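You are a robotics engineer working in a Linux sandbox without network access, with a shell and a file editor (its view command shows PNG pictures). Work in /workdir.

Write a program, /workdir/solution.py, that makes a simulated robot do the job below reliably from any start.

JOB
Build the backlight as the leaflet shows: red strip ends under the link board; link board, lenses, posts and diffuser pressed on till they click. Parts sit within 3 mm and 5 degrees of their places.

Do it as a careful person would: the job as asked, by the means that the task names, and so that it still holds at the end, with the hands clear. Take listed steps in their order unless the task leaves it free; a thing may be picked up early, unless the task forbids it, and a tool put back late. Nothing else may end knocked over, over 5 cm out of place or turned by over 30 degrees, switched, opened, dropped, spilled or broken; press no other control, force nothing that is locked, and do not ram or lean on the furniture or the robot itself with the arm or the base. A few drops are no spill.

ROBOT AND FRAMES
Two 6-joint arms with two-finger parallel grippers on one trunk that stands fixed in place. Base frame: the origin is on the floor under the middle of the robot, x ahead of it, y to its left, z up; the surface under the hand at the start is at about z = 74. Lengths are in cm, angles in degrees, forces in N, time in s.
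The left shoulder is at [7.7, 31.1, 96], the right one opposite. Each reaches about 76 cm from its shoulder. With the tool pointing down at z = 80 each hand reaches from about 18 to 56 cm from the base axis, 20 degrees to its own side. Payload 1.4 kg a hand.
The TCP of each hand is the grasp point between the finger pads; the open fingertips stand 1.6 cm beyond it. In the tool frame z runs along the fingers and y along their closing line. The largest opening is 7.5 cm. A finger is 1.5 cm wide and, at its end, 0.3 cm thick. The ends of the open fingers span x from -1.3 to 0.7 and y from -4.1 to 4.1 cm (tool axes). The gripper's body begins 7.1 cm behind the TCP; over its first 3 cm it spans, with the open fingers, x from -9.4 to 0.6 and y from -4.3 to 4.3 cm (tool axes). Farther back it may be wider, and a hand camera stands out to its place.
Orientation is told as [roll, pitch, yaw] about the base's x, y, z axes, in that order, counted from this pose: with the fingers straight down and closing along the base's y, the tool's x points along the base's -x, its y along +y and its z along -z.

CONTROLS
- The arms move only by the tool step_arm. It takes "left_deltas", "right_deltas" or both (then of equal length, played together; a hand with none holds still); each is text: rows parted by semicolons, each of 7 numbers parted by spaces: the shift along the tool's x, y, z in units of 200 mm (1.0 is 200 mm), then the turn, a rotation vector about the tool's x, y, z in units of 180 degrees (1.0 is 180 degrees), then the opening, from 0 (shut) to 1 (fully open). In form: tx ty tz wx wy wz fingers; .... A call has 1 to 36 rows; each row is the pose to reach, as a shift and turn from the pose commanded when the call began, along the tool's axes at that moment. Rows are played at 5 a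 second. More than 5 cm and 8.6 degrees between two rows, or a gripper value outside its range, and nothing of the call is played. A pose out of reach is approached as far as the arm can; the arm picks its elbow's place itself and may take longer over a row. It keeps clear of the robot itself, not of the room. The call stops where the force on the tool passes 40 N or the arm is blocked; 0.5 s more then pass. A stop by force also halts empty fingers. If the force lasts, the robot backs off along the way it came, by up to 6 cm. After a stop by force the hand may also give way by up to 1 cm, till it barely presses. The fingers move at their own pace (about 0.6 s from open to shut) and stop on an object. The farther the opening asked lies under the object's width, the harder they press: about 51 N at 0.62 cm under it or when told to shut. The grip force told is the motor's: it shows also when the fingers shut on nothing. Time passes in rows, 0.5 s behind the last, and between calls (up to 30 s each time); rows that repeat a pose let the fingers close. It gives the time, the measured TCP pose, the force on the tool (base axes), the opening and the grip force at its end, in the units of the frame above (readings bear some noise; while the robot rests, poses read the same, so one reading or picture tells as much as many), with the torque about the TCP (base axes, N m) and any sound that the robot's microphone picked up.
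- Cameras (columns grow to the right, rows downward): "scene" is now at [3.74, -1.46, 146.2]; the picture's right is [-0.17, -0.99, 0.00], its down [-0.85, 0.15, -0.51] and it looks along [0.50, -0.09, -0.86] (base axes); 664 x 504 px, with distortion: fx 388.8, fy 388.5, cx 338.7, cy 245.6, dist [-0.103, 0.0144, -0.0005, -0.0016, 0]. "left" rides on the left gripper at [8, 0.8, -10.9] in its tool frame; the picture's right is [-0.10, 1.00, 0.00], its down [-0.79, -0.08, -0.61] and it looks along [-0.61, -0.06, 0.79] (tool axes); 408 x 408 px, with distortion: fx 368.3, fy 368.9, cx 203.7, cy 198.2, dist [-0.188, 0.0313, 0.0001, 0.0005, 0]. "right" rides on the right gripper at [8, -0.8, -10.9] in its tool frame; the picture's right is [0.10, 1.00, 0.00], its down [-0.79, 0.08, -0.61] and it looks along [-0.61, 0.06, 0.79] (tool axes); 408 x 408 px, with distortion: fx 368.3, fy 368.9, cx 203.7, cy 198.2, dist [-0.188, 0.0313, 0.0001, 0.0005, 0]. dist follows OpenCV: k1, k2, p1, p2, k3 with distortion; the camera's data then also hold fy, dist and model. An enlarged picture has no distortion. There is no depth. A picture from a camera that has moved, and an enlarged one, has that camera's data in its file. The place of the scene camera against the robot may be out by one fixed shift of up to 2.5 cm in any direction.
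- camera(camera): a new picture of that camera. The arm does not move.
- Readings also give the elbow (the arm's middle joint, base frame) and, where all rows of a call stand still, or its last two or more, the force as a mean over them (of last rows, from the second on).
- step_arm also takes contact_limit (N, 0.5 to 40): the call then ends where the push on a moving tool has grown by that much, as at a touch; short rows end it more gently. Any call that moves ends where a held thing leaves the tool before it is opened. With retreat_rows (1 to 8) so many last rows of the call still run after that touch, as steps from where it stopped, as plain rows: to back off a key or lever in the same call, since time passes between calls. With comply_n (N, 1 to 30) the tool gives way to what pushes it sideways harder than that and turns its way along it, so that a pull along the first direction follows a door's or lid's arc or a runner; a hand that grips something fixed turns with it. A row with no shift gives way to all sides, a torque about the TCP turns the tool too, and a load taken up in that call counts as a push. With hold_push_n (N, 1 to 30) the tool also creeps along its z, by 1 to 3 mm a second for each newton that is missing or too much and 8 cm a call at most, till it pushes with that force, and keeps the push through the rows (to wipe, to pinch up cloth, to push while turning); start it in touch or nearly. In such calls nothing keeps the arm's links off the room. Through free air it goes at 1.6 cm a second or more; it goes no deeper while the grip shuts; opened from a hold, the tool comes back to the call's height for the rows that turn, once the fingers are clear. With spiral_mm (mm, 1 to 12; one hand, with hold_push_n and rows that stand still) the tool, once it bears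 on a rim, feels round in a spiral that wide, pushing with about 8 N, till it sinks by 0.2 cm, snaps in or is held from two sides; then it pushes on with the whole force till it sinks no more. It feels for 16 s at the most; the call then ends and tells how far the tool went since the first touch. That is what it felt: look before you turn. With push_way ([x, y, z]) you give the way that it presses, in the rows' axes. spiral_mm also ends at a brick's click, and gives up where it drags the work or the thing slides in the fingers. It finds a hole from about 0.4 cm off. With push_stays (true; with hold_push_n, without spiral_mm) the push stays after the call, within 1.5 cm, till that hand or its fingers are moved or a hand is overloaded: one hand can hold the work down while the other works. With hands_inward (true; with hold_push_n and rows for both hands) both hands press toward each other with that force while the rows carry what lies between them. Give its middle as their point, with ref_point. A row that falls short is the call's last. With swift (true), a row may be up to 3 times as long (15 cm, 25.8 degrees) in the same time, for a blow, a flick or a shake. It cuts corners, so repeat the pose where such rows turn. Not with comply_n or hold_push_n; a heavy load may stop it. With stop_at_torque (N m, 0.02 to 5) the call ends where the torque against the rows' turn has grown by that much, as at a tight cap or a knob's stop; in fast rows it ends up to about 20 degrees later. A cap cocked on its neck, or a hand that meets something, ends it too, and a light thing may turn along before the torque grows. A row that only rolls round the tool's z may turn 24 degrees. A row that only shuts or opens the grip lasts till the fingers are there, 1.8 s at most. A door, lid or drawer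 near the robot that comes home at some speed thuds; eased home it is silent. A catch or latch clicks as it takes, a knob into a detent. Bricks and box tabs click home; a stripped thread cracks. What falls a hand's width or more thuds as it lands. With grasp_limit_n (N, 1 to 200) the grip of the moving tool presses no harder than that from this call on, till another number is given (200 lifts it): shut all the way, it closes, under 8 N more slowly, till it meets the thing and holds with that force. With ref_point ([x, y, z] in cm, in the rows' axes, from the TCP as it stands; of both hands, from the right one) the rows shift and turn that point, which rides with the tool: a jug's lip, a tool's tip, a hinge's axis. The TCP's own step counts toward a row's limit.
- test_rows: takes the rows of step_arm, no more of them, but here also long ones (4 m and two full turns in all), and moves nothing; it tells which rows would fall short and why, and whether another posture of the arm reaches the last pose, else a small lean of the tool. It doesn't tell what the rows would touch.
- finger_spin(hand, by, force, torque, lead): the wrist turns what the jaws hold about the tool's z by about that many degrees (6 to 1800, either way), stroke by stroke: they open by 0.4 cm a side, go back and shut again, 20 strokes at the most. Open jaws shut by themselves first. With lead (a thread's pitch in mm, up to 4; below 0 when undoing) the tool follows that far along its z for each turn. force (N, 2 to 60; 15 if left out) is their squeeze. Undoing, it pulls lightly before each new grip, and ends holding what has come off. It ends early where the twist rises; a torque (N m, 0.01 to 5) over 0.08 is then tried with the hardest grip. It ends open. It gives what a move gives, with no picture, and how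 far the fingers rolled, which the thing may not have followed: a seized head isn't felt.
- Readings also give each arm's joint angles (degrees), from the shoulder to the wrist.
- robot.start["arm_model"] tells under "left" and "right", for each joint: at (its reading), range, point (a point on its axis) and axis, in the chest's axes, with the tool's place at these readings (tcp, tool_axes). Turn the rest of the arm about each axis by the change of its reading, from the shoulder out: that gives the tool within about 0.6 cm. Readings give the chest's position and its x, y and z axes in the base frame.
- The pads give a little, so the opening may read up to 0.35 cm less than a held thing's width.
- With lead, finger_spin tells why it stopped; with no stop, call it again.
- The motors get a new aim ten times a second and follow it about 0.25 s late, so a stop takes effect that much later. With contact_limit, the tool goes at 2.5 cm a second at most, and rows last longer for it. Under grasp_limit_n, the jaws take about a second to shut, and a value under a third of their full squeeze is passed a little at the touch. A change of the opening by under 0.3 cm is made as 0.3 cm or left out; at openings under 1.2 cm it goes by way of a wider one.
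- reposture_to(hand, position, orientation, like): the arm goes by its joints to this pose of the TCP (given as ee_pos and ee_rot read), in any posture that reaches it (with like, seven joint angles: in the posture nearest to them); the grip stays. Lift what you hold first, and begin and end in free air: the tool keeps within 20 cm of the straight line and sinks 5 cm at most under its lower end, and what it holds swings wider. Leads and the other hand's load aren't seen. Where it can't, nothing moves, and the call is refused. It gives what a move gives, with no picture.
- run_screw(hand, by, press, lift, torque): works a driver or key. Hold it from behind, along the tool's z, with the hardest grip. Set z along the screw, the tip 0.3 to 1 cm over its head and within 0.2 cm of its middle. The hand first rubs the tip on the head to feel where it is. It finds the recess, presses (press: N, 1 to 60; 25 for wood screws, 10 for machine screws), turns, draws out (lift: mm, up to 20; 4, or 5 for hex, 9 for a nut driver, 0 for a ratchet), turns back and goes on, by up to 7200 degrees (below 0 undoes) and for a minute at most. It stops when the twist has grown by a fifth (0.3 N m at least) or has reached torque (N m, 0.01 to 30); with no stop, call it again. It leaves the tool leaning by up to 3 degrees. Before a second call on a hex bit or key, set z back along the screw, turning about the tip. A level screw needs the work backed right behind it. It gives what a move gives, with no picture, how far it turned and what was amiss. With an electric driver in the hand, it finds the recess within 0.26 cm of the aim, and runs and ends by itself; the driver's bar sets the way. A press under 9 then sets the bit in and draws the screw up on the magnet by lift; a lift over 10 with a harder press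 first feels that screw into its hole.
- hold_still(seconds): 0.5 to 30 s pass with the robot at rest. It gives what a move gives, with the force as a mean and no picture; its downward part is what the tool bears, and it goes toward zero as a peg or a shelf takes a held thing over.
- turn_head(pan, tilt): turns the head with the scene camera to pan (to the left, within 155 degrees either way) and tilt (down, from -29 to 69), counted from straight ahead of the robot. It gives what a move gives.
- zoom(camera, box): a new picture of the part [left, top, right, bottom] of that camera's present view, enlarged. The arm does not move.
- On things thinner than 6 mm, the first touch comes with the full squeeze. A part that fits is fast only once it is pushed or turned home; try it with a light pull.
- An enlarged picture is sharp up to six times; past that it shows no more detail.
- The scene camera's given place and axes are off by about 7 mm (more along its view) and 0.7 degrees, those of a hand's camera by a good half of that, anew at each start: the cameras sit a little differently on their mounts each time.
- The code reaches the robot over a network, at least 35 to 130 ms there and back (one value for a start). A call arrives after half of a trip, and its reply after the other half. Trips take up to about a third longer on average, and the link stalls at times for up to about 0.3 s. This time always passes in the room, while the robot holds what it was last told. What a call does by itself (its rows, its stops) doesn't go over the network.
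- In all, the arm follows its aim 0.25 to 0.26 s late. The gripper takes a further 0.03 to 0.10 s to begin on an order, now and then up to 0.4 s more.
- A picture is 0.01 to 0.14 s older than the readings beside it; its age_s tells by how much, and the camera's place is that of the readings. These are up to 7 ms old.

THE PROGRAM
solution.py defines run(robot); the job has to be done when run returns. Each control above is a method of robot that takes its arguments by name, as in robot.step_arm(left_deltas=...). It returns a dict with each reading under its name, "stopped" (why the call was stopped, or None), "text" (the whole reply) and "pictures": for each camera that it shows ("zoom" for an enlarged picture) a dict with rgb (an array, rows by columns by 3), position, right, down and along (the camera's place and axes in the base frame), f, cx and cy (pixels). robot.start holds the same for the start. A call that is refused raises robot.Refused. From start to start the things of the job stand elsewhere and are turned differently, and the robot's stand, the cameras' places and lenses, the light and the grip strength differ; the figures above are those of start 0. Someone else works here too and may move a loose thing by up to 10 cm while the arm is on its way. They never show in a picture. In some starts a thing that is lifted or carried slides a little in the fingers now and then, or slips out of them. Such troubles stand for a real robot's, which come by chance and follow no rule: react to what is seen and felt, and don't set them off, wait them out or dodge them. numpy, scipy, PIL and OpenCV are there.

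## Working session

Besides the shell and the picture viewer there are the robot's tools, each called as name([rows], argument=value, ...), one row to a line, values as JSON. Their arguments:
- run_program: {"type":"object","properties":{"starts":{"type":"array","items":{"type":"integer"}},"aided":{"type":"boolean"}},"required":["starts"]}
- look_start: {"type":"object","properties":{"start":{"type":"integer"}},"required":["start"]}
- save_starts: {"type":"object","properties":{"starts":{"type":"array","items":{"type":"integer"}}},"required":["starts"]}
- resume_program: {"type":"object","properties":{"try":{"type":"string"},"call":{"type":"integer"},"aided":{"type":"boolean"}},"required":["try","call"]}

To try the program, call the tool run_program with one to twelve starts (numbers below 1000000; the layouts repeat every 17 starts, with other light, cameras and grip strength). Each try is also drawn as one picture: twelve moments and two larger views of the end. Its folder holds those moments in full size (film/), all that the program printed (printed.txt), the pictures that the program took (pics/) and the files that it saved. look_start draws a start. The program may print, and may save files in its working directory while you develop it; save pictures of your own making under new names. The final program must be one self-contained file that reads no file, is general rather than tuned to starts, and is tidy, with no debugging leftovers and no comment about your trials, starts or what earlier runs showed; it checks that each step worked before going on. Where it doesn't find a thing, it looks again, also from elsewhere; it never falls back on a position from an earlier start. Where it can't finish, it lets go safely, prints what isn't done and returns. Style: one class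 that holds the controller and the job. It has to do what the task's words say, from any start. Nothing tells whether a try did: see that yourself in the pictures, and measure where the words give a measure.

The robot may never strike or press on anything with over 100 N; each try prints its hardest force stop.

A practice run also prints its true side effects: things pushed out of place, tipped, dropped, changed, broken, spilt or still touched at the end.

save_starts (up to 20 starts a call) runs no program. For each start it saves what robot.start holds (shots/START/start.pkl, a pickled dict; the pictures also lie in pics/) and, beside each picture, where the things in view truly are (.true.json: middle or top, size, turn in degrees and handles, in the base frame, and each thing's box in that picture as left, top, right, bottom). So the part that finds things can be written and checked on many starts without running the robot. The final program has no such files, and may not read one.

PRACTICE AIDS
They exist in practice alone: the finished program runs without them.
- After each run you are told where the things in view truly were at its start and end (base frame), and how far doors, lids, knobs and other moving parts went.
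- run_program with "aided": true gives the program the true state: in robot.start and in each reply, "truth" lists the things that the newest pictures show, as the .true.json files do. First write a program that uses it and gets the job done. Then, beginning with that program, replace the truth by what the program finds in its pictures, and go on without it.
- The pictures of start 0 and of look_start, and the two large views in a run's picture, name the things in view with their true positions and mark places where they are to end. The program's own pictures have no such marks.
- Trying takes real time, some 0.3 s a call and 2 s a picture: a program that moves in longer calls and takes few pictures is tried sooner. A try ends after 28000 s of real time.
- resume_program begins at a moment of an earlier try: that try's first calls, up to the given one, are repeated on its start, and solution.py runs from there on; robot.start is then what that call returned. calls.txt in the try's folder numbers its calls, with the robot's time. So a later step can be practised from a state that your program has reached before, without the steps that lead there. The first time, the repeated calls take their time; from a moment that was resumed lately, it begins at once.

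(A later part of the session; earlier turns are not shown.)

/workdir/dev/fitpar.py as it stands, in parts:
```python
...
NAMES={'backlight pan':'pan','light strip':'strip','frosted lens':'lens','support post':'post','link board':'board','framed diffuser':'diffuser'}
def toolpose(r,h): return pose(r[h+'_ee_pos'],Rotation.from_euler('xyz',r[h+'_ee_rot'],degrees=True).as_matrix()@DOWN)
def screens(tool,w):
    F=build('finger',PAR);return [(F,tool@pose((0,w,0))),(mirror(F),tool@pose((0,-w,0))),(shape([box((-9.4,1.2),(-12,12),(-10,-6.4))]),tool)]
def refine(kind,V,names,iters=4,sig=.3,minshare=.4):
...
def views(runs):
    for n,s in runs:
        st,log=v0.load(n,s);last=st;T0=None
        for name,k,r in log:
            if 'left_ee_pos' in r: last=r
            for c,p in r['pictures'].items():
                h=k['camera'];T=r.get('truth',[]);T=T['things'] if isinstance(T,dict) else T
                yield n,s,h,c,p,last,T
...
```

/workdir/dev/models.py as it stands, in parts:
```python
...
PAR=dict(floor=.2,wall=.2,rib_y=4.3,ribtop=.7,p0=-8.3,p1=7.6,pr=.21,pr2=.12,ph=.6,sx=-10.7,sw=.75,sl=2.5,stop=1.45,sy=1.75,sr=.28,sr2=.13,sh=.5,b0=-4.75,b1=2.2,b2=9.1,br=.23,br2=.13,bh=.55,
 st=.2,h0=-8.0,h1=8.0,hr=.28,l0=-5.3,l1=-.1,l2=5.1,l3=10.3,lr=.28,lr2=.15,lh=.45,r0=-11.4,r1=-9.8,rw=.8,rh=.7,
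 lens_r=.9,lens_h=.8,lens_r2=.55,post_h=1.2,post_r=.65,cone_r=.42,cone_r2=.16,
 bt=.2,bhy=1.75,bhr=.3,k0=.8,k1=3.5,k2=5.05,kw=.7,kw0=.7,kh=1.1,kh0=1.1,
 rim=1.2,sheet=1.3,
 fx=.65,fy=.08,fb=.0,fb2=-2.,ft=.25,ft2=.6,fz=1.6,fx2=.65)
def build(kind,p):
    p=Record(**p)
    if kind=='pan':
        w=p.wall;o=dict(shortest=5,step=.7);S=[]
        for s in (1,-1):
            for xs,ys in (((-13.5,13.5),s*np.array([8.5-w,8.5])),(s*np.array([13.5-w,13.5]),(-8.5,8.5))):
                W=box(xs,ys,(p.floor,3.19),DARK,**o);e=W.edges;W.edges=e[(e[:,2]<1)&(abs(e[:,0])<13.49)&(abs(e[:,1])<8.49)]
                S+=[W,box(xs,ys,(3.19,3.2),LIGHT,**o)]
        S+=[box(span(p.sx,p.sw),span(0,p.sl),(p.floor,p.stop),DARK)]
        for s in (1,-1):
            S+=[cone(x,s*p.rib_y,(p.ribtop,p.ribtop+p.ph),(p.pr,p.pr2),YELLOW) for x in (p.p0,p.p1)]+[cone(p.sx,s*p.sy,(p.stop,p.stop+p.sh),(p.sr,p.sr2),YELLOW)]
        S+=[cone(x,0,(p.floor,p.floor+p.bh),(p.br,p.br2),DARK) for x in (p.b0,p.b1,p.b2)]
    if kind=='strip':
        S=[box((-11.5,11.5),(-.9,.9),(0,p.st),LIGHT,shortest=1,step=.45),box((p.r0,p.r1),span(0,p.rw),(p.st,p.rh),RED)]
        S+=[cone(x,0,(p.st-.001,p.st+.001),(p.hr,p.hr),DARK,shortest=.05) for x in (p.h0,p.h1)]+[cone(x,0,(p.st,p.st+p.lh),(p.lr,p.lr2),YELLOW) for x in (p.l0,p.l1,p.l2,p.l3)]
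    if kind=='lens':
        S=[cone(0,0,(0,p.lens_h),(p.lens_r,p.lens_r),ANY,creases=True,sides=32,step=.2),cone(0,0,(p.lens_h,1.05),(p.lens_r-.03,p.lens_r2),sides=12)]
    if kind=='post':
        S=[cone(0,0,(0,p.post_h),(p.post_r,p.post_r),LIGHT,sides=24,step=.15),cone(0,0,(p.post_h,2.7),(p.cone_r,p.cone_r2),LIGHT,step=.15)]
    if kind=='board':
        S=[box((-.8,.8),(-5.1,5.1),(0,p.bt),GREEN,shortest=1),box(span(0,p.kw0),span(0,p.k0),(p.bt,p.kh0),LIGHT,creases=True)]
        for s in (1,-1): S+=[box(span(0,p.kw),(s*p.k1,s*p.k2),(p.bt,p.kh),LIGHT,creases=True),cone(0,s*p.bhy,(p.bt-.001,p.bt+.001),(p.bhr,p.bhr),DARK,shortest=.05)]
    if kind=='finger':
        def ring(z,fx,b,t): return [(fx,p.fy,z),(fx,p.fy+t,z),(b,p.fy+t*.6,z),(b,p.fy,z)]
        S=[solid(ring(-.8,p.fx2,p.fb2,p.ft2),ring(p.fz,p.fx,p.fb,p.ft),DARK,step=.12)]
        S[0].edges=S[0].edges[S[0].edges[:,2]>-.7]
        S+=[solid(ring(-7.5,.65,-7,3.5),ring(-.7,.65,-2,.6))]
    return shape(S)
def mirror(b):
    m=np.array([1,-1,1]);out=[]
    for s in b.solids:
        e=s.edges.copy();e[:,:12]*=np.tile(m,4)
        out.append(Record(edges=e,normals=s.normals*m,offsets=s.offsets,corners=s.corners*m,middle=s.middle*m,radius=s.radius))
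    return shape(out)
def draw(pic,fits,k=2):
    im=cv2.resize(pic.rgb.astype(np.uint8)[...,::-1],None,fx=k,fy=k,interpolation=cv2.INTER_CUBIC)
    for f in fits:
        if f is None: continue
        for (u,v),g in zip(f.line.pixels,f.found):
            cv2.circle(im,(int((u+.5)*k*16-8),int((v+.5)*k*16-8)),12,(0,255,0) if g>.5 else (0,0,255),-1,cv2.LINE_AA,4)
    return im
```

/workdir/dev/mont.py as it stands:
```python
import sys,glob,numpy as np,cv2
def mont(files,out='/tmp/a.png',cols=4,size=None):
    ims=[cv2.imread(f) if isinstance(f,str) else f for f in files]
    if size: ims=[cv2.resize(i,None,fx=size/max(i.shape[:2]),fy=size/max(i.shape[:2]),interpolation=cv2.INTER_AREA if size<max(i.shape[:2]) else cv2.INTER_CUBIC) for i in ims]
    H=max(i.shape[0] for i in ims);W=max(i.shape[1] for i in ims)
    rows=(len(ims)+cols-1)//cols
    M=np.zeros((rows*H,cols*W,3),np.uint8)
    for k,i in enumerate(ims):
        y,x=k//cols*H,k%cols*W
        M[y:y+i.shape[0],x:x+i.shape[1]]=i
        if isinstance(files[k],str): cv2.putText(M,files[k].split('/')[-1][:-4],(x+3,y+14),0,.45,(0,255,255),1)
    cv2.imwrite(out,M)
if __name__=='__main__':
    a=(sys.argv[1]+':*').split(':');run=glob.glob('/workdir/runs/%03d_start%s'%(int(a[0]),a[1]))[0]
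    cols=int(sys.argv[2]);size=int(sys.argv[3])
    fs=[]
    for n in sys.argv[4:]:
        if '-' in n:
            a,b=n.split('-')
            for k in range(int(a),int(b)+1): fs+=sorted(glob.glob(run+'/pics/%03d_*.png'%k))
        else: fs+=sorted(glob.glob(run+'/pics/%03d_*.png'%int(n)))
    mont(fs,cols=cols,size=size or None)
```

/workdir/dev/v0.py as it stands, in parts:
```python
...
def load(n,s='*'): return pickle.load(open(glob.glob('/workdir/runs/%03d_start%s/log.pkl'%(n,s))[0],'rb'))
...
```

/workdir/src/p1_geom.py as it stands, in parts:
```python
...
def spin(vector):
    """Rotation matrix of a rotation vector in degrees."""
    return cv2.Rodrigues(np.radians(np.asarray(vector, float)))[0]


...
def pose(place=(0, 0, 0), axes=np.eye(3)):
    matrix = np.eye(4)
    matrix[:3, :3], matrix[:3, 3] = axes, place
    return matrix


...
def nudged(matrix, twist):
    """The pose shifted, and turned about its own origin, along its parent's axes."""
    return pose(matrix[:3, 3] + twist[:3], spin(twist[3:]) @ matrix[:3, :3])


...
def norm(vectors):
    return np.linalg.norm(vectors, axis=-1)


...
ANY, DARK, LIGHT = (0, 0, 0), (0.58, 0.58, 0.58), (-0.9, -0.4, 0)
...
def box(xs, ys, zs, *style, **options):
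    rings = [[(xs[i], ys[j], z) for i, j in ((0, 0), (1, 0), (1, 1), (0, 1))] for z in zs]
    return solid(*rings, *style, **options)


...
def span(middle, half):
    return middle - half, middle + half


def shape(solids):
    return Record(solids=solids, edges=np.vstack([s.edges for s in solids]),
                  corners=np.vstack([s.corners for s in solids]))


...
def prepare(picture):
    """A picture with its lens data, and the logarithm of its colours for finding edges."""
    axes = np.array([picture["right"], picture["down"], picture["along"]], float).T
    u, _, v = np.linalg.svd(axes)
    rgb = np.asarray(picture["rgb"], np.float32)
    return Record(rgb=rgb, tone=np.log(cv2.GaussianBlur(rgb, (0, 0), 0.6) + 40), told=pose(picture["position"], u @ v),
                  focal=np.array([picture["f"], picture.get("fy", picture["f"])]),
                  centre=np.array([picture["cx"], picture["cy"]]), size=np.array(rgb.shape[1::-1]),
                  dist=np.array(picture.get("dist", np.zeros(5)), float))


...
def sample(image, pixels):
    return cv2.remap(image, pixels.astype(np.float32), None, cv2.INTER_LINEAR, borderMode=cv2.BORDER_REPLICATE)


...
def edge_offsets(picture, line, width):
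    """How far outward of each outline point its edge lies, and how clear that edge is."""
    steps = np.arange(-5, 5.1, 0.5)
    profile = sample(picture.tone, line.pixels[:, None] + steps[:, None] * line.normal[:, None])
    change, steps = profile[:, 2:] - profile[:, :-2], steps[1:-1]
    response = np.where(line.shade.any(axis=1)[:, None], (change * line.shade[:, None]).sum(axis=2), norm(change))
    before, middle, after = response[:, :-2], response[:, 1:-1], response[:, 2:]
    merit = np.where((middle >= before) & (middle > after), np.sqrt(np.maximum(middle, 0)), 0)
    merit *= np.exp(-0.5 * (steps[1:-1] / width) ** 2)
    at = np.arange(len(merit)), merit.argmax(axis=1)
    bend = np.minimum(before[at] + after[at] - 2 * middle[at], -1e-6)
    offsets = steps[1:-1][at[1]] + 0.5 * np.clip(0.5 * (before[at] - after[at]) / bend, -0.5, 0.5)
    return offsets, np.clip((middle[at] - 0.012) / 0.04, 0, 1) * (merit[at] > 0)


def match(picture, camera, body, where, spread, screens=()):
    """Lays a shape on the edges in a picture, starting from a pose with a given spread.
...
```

View /tmp/a.png

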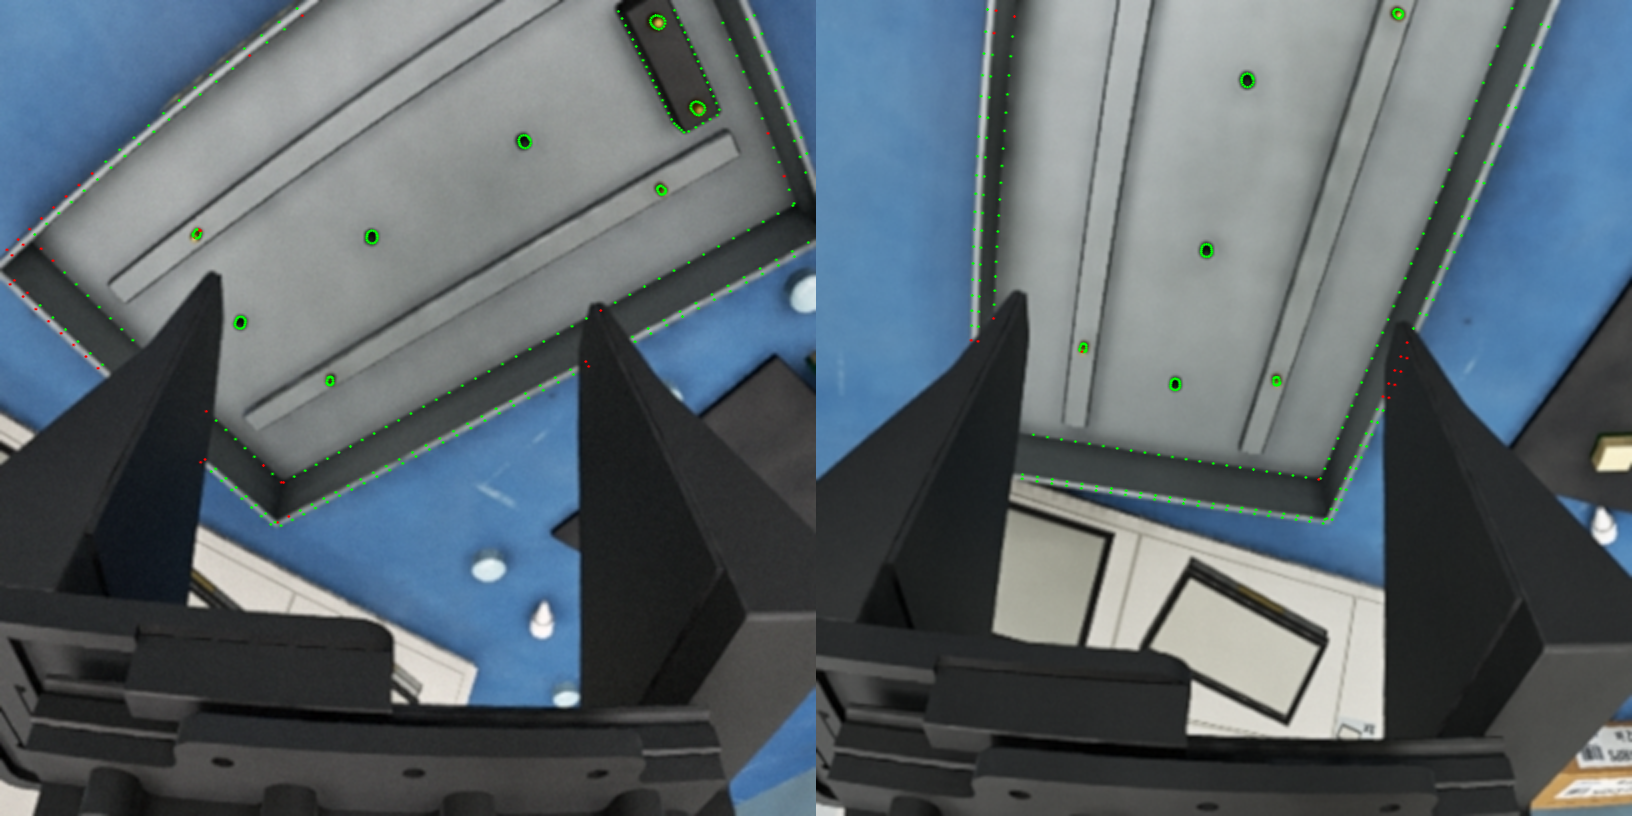

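```bash
cd /workdir/src; python3 - <<'E'
s=open('p1_geom.py').read()
s=s.replace('''    return Record(rgb=rgb, tone=np.log(cv2.GaussianBlur(rgb, (0, 0), 0.6) + 40), told=pose(picture["position"], u @ v),''','''    smooth = cv2.GaussianBlur(rgb, (0, 0), 0.6) + 40
    return Record(rgb=rgb, smooth=smooth, tone=np.log(smooth), told=pose(picture["position"], u @ v),''')
s=s.replace('''    profile = sample(picture.tone, line.pixels[:, None] + steps[:, None] * line.normal[:, None])
''','''    profile = sample(picture.smooth, line.pixels[:, None] + steps[:, None] * line.normal[:, None])
    profile /= profile.mean(axis=1, keepdims=True)
''')
open('p1_geom.py','w').write(s)
E
cd ../dev; export OPENBLAS_NUM_THREADS=1; python3 fitpar.py | tail -2; cat > t2.py <<'E'
from fitpar import *
V=[];seen={}
for n,s,h,c,p,last,T in views([(8,1),(8,7),(8,8),(8,12),(8,16),(4,0)]):
    if h=='scene' or c=='zoom': continue
    pan=[t for t in T if t['name']=='backlight pan'];key=(n,s,h,round(last[h+'_width']))
    if not pan or seen.get(key,0)>=3: continue
    seen[key]=seen.get(key,0)+1
    pic=prepare(p);tool=toolpose(last,h);w=last[h+'_width']/2
    V.append((key,pic,tool,w))
import models
def both(p,w):
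    F=build('finger',p);G=mirror(F);out=[]
    for b,d in ((F,w),(G,-w)):
        for s in b.solids:
            e=s.edges.copy();e[:,1]+=d;m=np.array([0,d,0]);out.append(Record(edges=e,normals=s.normals,offsets=s.offsets+s.normals@m,corners=s.corners+m,middle=s.middle+m,radius=s.radius))
    return shape(out)
names='fy fb fb2 ft ft2 fx2 fz'.split();fits=[]
for it in range(6):
    H=np.eye(len(names))/.5**2;g=np.zeros(len(names));fits=[]
    for key,pic,tool,w in V:
        B=both(PAR,w);S=np.diag([.3,.3,.3,.3,.3,.3])**2
        f=match(pic,pic.told,B,tool,S);fits.append(f);W=nudged(tool,f.twist)
        D=np.array([(lambda b:(b.edges[:,:3]-B.edges[:,:3])/1e-6 if len(b.edges)==len(B.edges) else B.edges[:,:3]*0)(both({**PAR,n:PAR[n]+1e-6},w)) for n in names])
        Jp=np.einsum('ni,pni->np',f.rows[:,:3]@W[:3,:3],D[:,f.line.index]);wt=f.weights[:,None];J=f.rows;Pi=np.pad(np.linalg.inv(S),(0,1))
        Hv=J.T@(J*wt)+Pi;Hv[6,6]+=1/.2**2;C=Jp.T@(J*wt);K=C@np.linalg.inv(Hv)
        H+=Jp.T@(Jp*wt)-K@C.T;g+=Jp.T@(f.weights*f.offsets)-K@(J.T@(f.weights*f.offsets)-Pi@np.r_[f.twist,0])
        if it==5: print(key,f.share.round(2),f.twist[:3]@tool[:3,:3])
    H[-1,-1]+=1e6;d=np.linalg.solve(H,g)
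    for n,x in zip(names,d): PAR[n]+=float(x)
    print({n:round(PAR[n],2) for n in names},np.median([f.share for f in fits]))
json.dump(PAR,open('par.json','w'))
mont([draw(V[i][1],[fits[i]],3)[350:750,250:1050] for i in (0,3,5,9)],cols=2)
E
python3 t2.py | awk 'NR<7||NR%3==0'
```

```text
pan 5 share 0.94 62 / 62
floor=0.442(0.005) wall=0.247(0.005) rib_y=4.211(0.003) ribtop=1.116(0.010) p0=-8.513(0.006) p1=7.033(0.007) pr=0.167(0.005) pr2=0.158(0.005) ph=0.357(0.012) sx=-10.824(0.005) sw=0.743(0.003) sl=2.436(0.005) stop=1.821(0.009) sy=1.705(0.004) sr=0.213(0.005) sr2=0.224(0.006) sh=0.364(0.015) b0=-5.000(0.006) b1=1.823(0.007) b2=8.638(0.009) br=0.230(0.004) br2=0.246(0.005) bh=0.376(0.011)
{'fy': 0.0, 'fb': -0.19, 'fb2': -2.31, 'ft': 0.28, 'ft2': 0.72, 'fx2': 0.61, 'fz': 1.6} 0.47499689524823974
{'fy': 0.0, 'fb': -0.41, 'fb2': -2.42, 'ft': 0.28, 'ft2': 0.69, 'fx2': 0.67, 'fz': 1.6} 0.9464285714285714
{'fy': 0.01, 'fb': -0.48, 'fb2': -2.43, 'ft': 0.27, 'ft2': 0.68, 'fx2': 0.68, 'fz': 1.6} 0.9555893622081856
{'fy': 0.01, 'fb': -0.5, 'fb2': -2.43, 'ft': 0.27, 'ft2': 0.67, 'fx2': 0.68, 'fz': 1.6} 0.9568965517241379
{'fy': 0.01, 'fb': -0.51, 'fb2': -2.43, 'ft': 0.27, 'ft2': 0.67, 'fx2': 0.68, 'fz': 1.6} 0.9521863914255438
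(8, 1, 'right', 8) 0.95 [ 0.19 -0.03  0.4 ]
(8, 1, 'right', 4) 0.97 [ 0.14 -0.    0.37]
(8, 1, 'left', 8) 0.93 [-0.03 -0.36  0.18]
(8, 7, 'right', 7) 0.98 [ 0.12  0.01 -0.34]
(8, 7, 'right', 4) 0.97 [ 0.1   0.03 -0.29]
(8, 7, 'left', 7) 0.82 [-0.66  0.03  0.13]
(8, 8, 'right', 8) 0.98 [-0.18 -0.26  0.14]
(8, 8, 'right', 2) 0.93 [-0.14 -0.29  0.04]
(8, 8, 'left', 8) 0.93 [-0.04 -0.04 -0.06]
(8, 12, 'right', 7) 0.94 [ 0.35  0.24 -0.49]
(8, 12, 'left', 7) 0.99 [-0.49 -0.29  0.2 ]
(8, 16, 'right', 7) 0.93 [-0.1  -0.42 -0.22]
(8, 16, 'right', 4) 0.97 [-0.05 -0.36 -0.28]
(8, 16, 'left', 7) 0.81 [-0.81  0.   -0.06]
(4, 0, 'right', 8) 0.95 [-0.07 -0.03  0.25]
(4, 0, 'left', 8) 0.99 [-0.1  -0.4   0.26]
```

View /tmp/a.png

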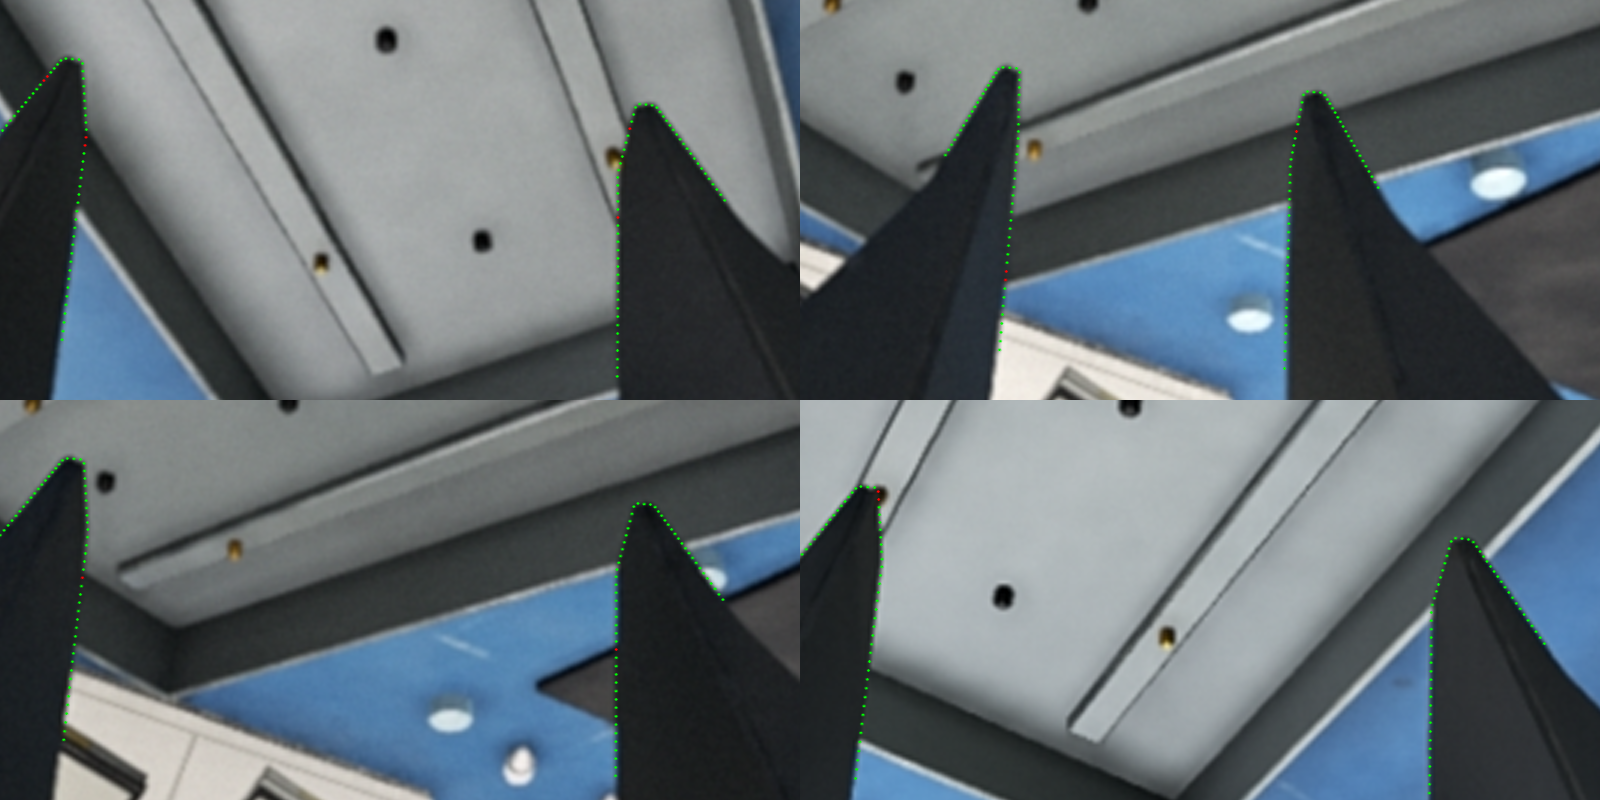

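```bash
cd /workdir/dev; export OPENBLAS_NUM_THREADS=1; cat > t3.py <<'E'
from fitpar import *
PAR.update(h0=-7.78,h1=7.78)
VV={k:[] for k in ['strip','board','lens','post']};B={k:build(k,PAR) for k in VV}
for n,s,h,c,p,last,T in views([(8,1),(8,7),(8,8),(8,12),(8,16),(4,0)]):
    if h=='scene': continue
    pic=prepare(p);scr=screens(toolpose(last,h),last[h+'_width']/2)
    for t in T:
        k=NAMES.get(t['name'])
        if k not in VV or t['tilt']!=(90 if k=='post' else 0) or norm(t['centre']-pic.told[:3,3])>33: continue
        best=None
        for a in ([0,180] if k=='strip' else [0,90,180,270] if k=='post' else [0]):
            W=pose(t['centre'],spin((t['yaw']+a)*Z)@spin(t['tilt']*Y))@pose((0,0,-t['size'][2]/2));S=np.diag([1.,1.,.5,1.5,1.5,3])**2
            f=match(pic,pic.told,B[k],W,S,scr)
            if f and f.count>35 and (best is None or f.share>best[0].share): best=f,W,a
        if best and best[0].share>.45:
            VV[k].append(dict(pic=pic,cam=pic.told,W=nudged(best[1],best[0].twist),S=S*.3,scr=scr,a=best[2],z=c=='zoom'))
out=[]
for k,names in [('strip','st h0 h1 hr l0 l1 l2 l3 lr lr2 lh r0 r1 rw'),('board','bt bhy bhr k0 k1 k2 kw kw0 kh0'),('lens','lens_h'),('post','post_h cone_r cone_r2')]:
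    V=VV[k];print([v['a'] for v in V][:20]);fits=refine(k,V,names.split(),5);print(np.array([f.share for f in fits if f])[:30])
    o=sorted([(v,f) for v,f in zip(V,fits) if f],key=lambda a:-np.ptp(a[1].line.pixels,axis=0).prod())[:4]
    for v,f in o:
        c=f.line.pixels.mean(0);r=min(200,np.ptp(f.line.pixels,axis=0).max()*.6+5);im=draw(v['pic'],[f],4);out.append(cv2.resize(cv2.getRectSubPix(im,(int(8*r),int(8*r)),tuple(c*4)),(380,380),interpolation=cv2.INTER_AREA))
mont(out,cols=4)
E
time python3 t3.py | grep -v ' [0-3] share'
```

```text
[0, 0, 0, 0, 180, 0, 0, 0, 0, 0, 0, 0, 0, 180, 0, 0, 0, 0, 180, 0]
strip 4 share 0.87 20 / 20
st=0.201(0.014) h0=-8.097(0.025) h1=7.490(0.055) hr=0.266(0.003) l0=-5.581(0.027) l1=-0.344(0.039) l2=4.882(0.050) l3=10.077(0.059) lr=0.282(0.004) lr2=0.269(0.009) lh=0.127(0.020) r0=-11.465(0.014) r1=-9.961(0.017) rw=0.817(0.007)
[0.82 0.87 0.93 0.86 0.47 0.97 0.97 0.89 0.96 0.91 0.97 0.94 0.96 0.5  0.72 0.73 0.75 0.66 0.57 0.69]
[0, 0, 0, 0, 0, 0, 0, 0, 0]
board 4 share 0.84 9 / 9
bt=0.296(0.007) bhy=1.705(0.010) bhr=0.289(0.007) k0=0.863(0.008) k1=3.315(0.016) k2=5.048(0.018) kw=0.749(0.006) kw0=0.753(0.007) kh0=1.102(0.008)
[0.87 0.77 0.83 0.88 0.86 0.84 0.86 0.78 0.66]
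[0, 0, 0, 0, 0, 0, 0, 0, 0, 0, 0, 0, 0, 0, 0, 0, 0, 0, 0, 0]
lens 4 share 0.9 43 / 43
lens_h=0.818(0.008)
[0.92 0.86 0.85 0.94 0.84 0.75 0.97 0.85 0.89 0.87 0.91 0.86 0.98 0.83 0.92 0.84 0.93 0.87 0.87 0.96 0.91 0.87 0.91 0.68 0.91 0.92 0.61 0.83 0.79 0.94]
[180, 180, 180, 180, 180, 180, 180, 270, 90, 270, 180, 180, 180, 180, 180, 180, 180, 180, 180, 180]
post 4 share 0.9 21 / 21
post_h=1.221(0.004) cone_r=0.453(0.003) cone_r2=0.156(0.004)
[0.9  0.94 0.86 0.83 0.88 0.83 0.8  0.64 0.94 0.93 0.82 0.86 0.9  0.96 0.85 0.97 0.85 0.97 0.96 1.   0.98]
real	0m16.849s
user	0m16.180s
sys	0m0.651s
```

View /tmp/a.png

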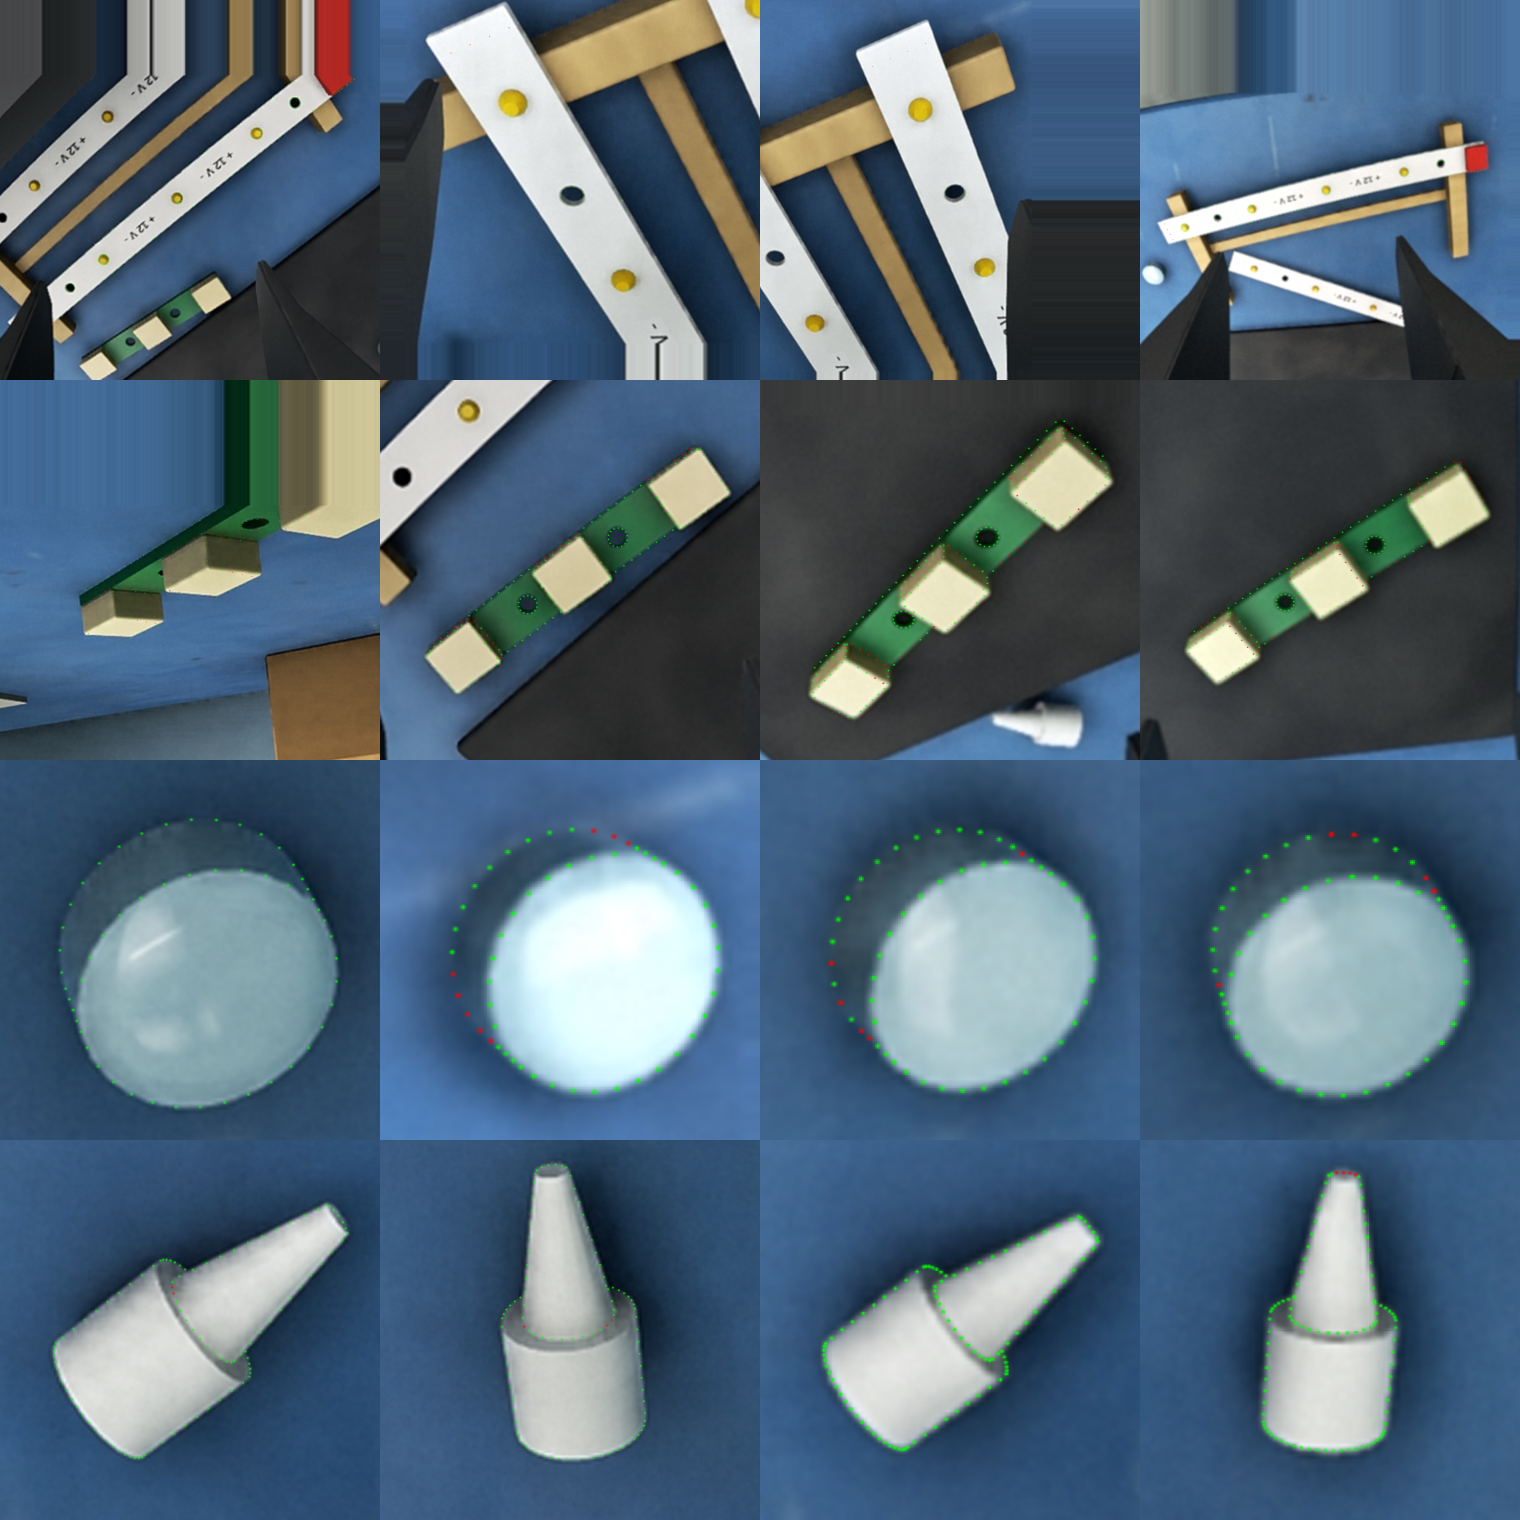

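```bash
cd /workdir
ls runs/005_start0/pics | grep png | tail -8 | tr '\n' ' '; python3 - <<'E'
import sys;sys.path.insert(0,'dev')
from mont import *
f=sorted(glob.glob('runs/005_start0/pics/*right.png'))[-3:]+['runs/003_start0/pics/010_zoom.png','runs/008_start8/pics/010_zoom.png','runs/008_start8/pics/008_zoom.png']
mont(f,cols=3,size=520)
E
```

```text
148_right.png 150_right.png 152_right.png 154_right.png 158_right.png 160_right.png 163_right.png 166_scene.png 
```

View /tmp/a.png

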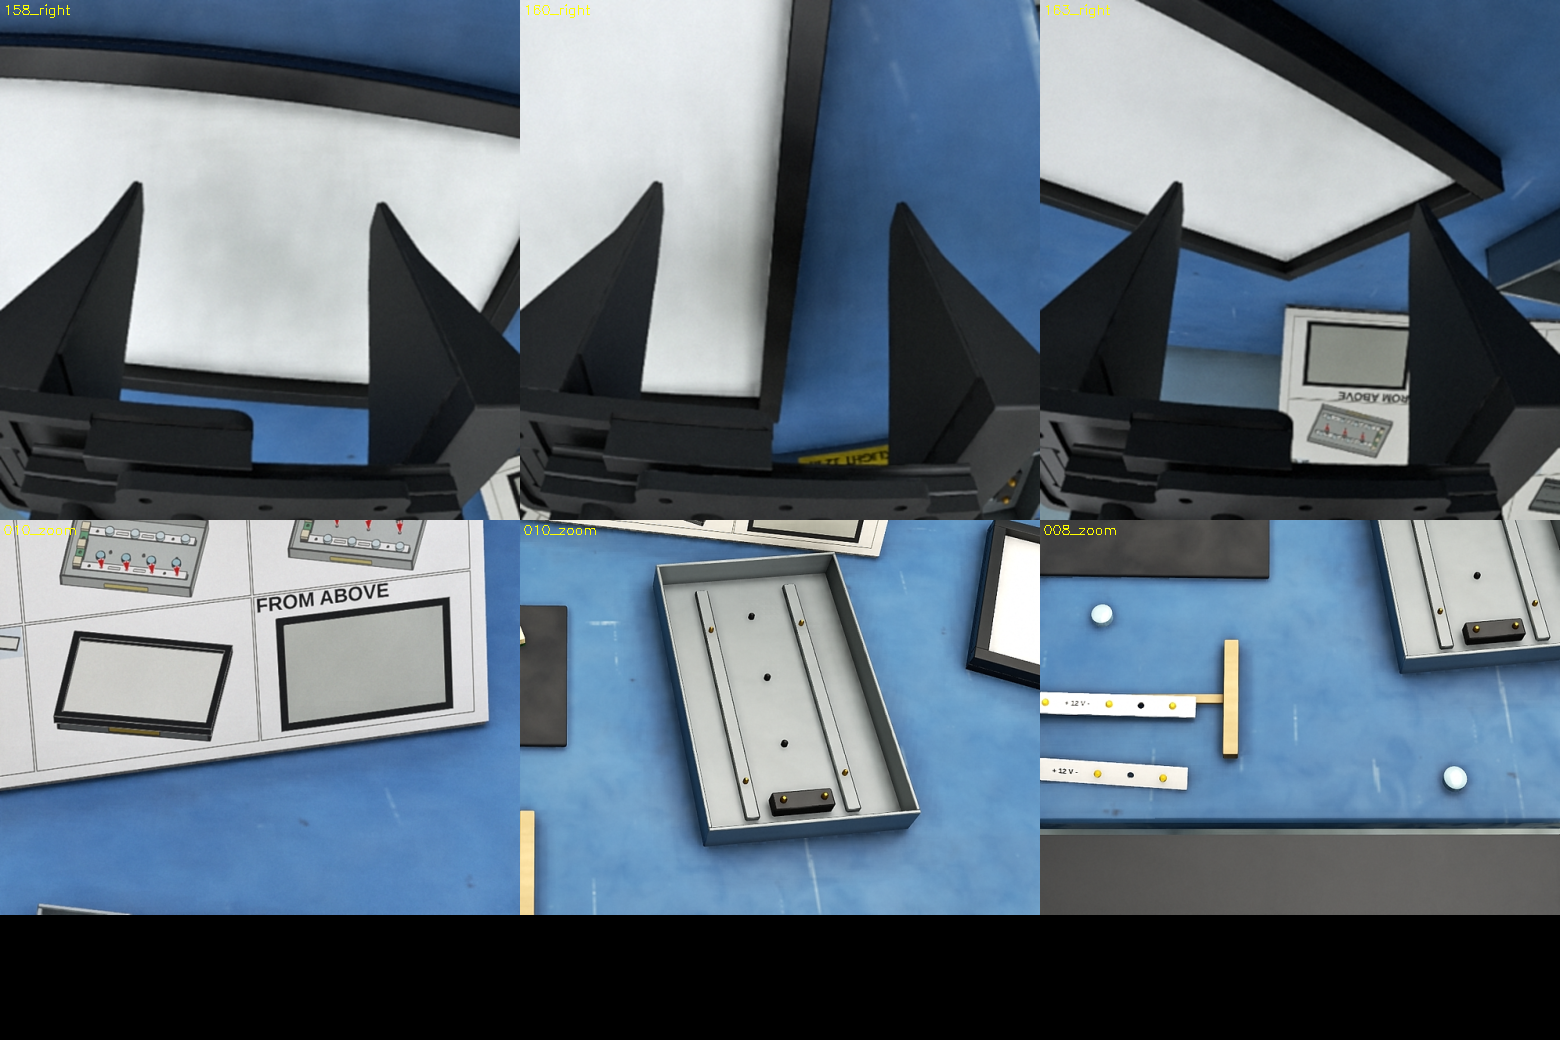

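```bash
cd /workdir/dev; export OPENBLAS_NUM_THREADS=1; python3 - <<'E'
s=open('models.py').read()
s=s.replace("    if kind=='finger':","""    if kind=='diffuser':
        S=[box(span(0,13.9-p.rim),span(0,8.9-p.rim),(p.sheet-.01,p.sheet),LIGHT,step=.7)]
        for s in (1,-1): S+=[box(xs,ys,(0,2),DARK,shortest=5,step=.7) for xs,ys in (((-13.9,13.9),s*np.array([8.9-p.rim,8.9])),(s*np.array([13.9-p.rim,13.9]),(-8.9,8.9)))]
    if kind=='finger':""")
open('models.py','w').write(s)
E
cat > t4.py <<'E'
from fitpar import *
V=[]
for n,s,h,c,p,last,T in views([(5,0),(8,1),(8,7),(8,8),(8,12),(8,16)]):
    if n==5 and h=='scene': continue
    if h=='scene' and c=='scene': T0=T;continue
    if n==5: T=[dict(name='framed diffuser',centre=[43.4,-49.9],yaw=-121)]
    pic=prepare(p);scr=screens(toolpose(last,h),last[h+'_width']/2) if h!='scene' else []
    for t in T:
        if t['name']!='framed diffuser': continue
        W=pose([*t['centre'][:2],74],spin(t['yaw']*Z));S=np.diag([1.2,1.2,.8,1.5,1.5,1.5])**2
        f=match(pic,pic.told,build('diffuser',PAR),W,S,scr)
        if f and f.count>80 and f.share>.3: V.append(dict(pic=pic,cam=pic.told,W=nudged(W,f.twist),S=S*.3,scr=scr))
fits=refine('diffuser',V,['rim','sheet'],8,minshare=.3);print(np.array([f.share for f in fits]))
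mont([draw(v['pic'],[f],1) for v,f in list(zip(V,fits))[:8]],cols=4)
E
python3 t4.py | tail -3; cat par.json | python3 -c "import json,sys;print({k:round(v,2) for k,v in json.load(sys.stdin).items()})"; python3 - <<'E'
import v0
st,log=v0.load(8,1)
for n,k,r in log:
    if n=='zoom': print({a:b for a,b in r['pictures']['zoom'].items() if a!='rgb'});break
print({a:b for a,b in log[4][2]['pictures'].get('scene',{}).items() if a!='rgb'},[l[0] for l in log[:6]])
print(log[0][2]['text'])
E
```

```text
rim=1.163(0.010) sheet=1.101(0.012)
[0.8  0.92 0.74 0.84 0.89 0.85 0.74 0.63 0.76 0.86 0.88 0.87 0.83 0.65 0.76 0.78 0.7  0.84 0.9  0.79 0.78 0.81 0.81 0.8  0.75 0.85 0.89 0.51 0.75 0.33 0.82 0.77 0.77
 0.78]
{'floor': 0.44, 'wall': 0.25, 'rib_y': 4.21, 'ribtop': 1.12, 'p0': -8.51, 'p1': 7.03, 'pr': 0.17, 'pr2': 0.16, 'ph': 0.36, 'sx': -10.82, 'sw': 0.74, 'sl': 2.44, 'stop': 1.82, 'sy': 1.71, 'sr': 0.21, 'sr2': 0.22, 'sh': 0.36, 'b0': -5.0, 'b1': 1.82, 'b2': 8.64, 'br': 0.23, 'br2': 0.25, 'bh': 0.38, 'st': 0.2, 'h0': -8.1, 'h1': 7.49, 'hr': 0.27, 'l0': -5.58, 'l1': -0.34, 'l2': 4.88, 'l3': 10.08, 'lr': 0.28, 'lr2': 0.27, 'lh': 0.13, 'r0': -11.46, 'r1': -9.96, 'rw': 0.82, 'rh': 0.7, 'lens_r': 0.9, 'lens_h': 0.82, 'lens_r2': 0.55, 'post_h': 1.22, 'post_r': 0.65, 'cone_r': 0.45, 'cone_r2': 0.16, 'bt': 0.3, 'bhy': 1.7, 'bhr': 0.29, 'k0': 0.86, 'k1': 3.31, 'k2': 5.05, 'kw': 0.75, 'kw0': 0.75, 'kh': 1.1, 'kh0': 1.1, 'rim': 1.16, 'sheet': 1.1, 'fx': 0.65, 'fy': 0.01, 'fb': -0.51, 'fb2': -2.43, 'ft': 0.27, 'ft2': 0.68, 'fz': 1.6, 'fx2': 0.68}
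{'position': array([  4.04,  -0.01, 146.37]), 'right': array([-0.001, -1.   ,  0.   ]), 'down': array([-0.849,  0.001, -0.529]), 'along': array([ 0.529, -0.   , -0.849]), 'f': 969.7, 'cx': 741.1, 'cy': 406.7, 'age_s': 0.047}
{} ['step_arm', 'step_arm', 'turn_head', 'camera', 'zoom', 'zoom']
time_s: 1.4
left_ee_pos: [23.84, 44.05, 99.87]
left_ee_rot: [0.2, -0.1, 30.0]
left_ft_force: [0.9, 0.4, 0.7]
left_moment: [0.01, -0.05, 0.0]
left_width: 7.5
left_gripper_force: 0.0
left_joint angles: [-36.8, -0.4, 0.0, 100.7, 79.5, 90.1, -6.8]
left_elbow: [7.5, 31.1, 122.39]
right_ee_pos: [31.3, -11.54, 95.87]
right_ee_rot: [0.6, -0.1, 0.2]
right_ft_force: [0.5, -0.5, -1.2]
right_moment: [-0.02, 0.02, 0.0]
right_width: 7.5
right_gripper_force: 0.1
right_joint angles: [31.7, 16.7, 0.0, 90.2, 72.7, 89.5, 31.5]
right_elbow: [14.21, -25.01, 121.3]
left joints allow a turn about the tool's z of: [120.0, -130.0]
chest position: [-0.01, -0.02, 95.99]
chest axes: [[1.0, 0.0, 0.0], [0.0, 1.0, 0.0], [0.0, 0.0, 1.0]]
head pan, tilt: [0.4, 62.5]
```

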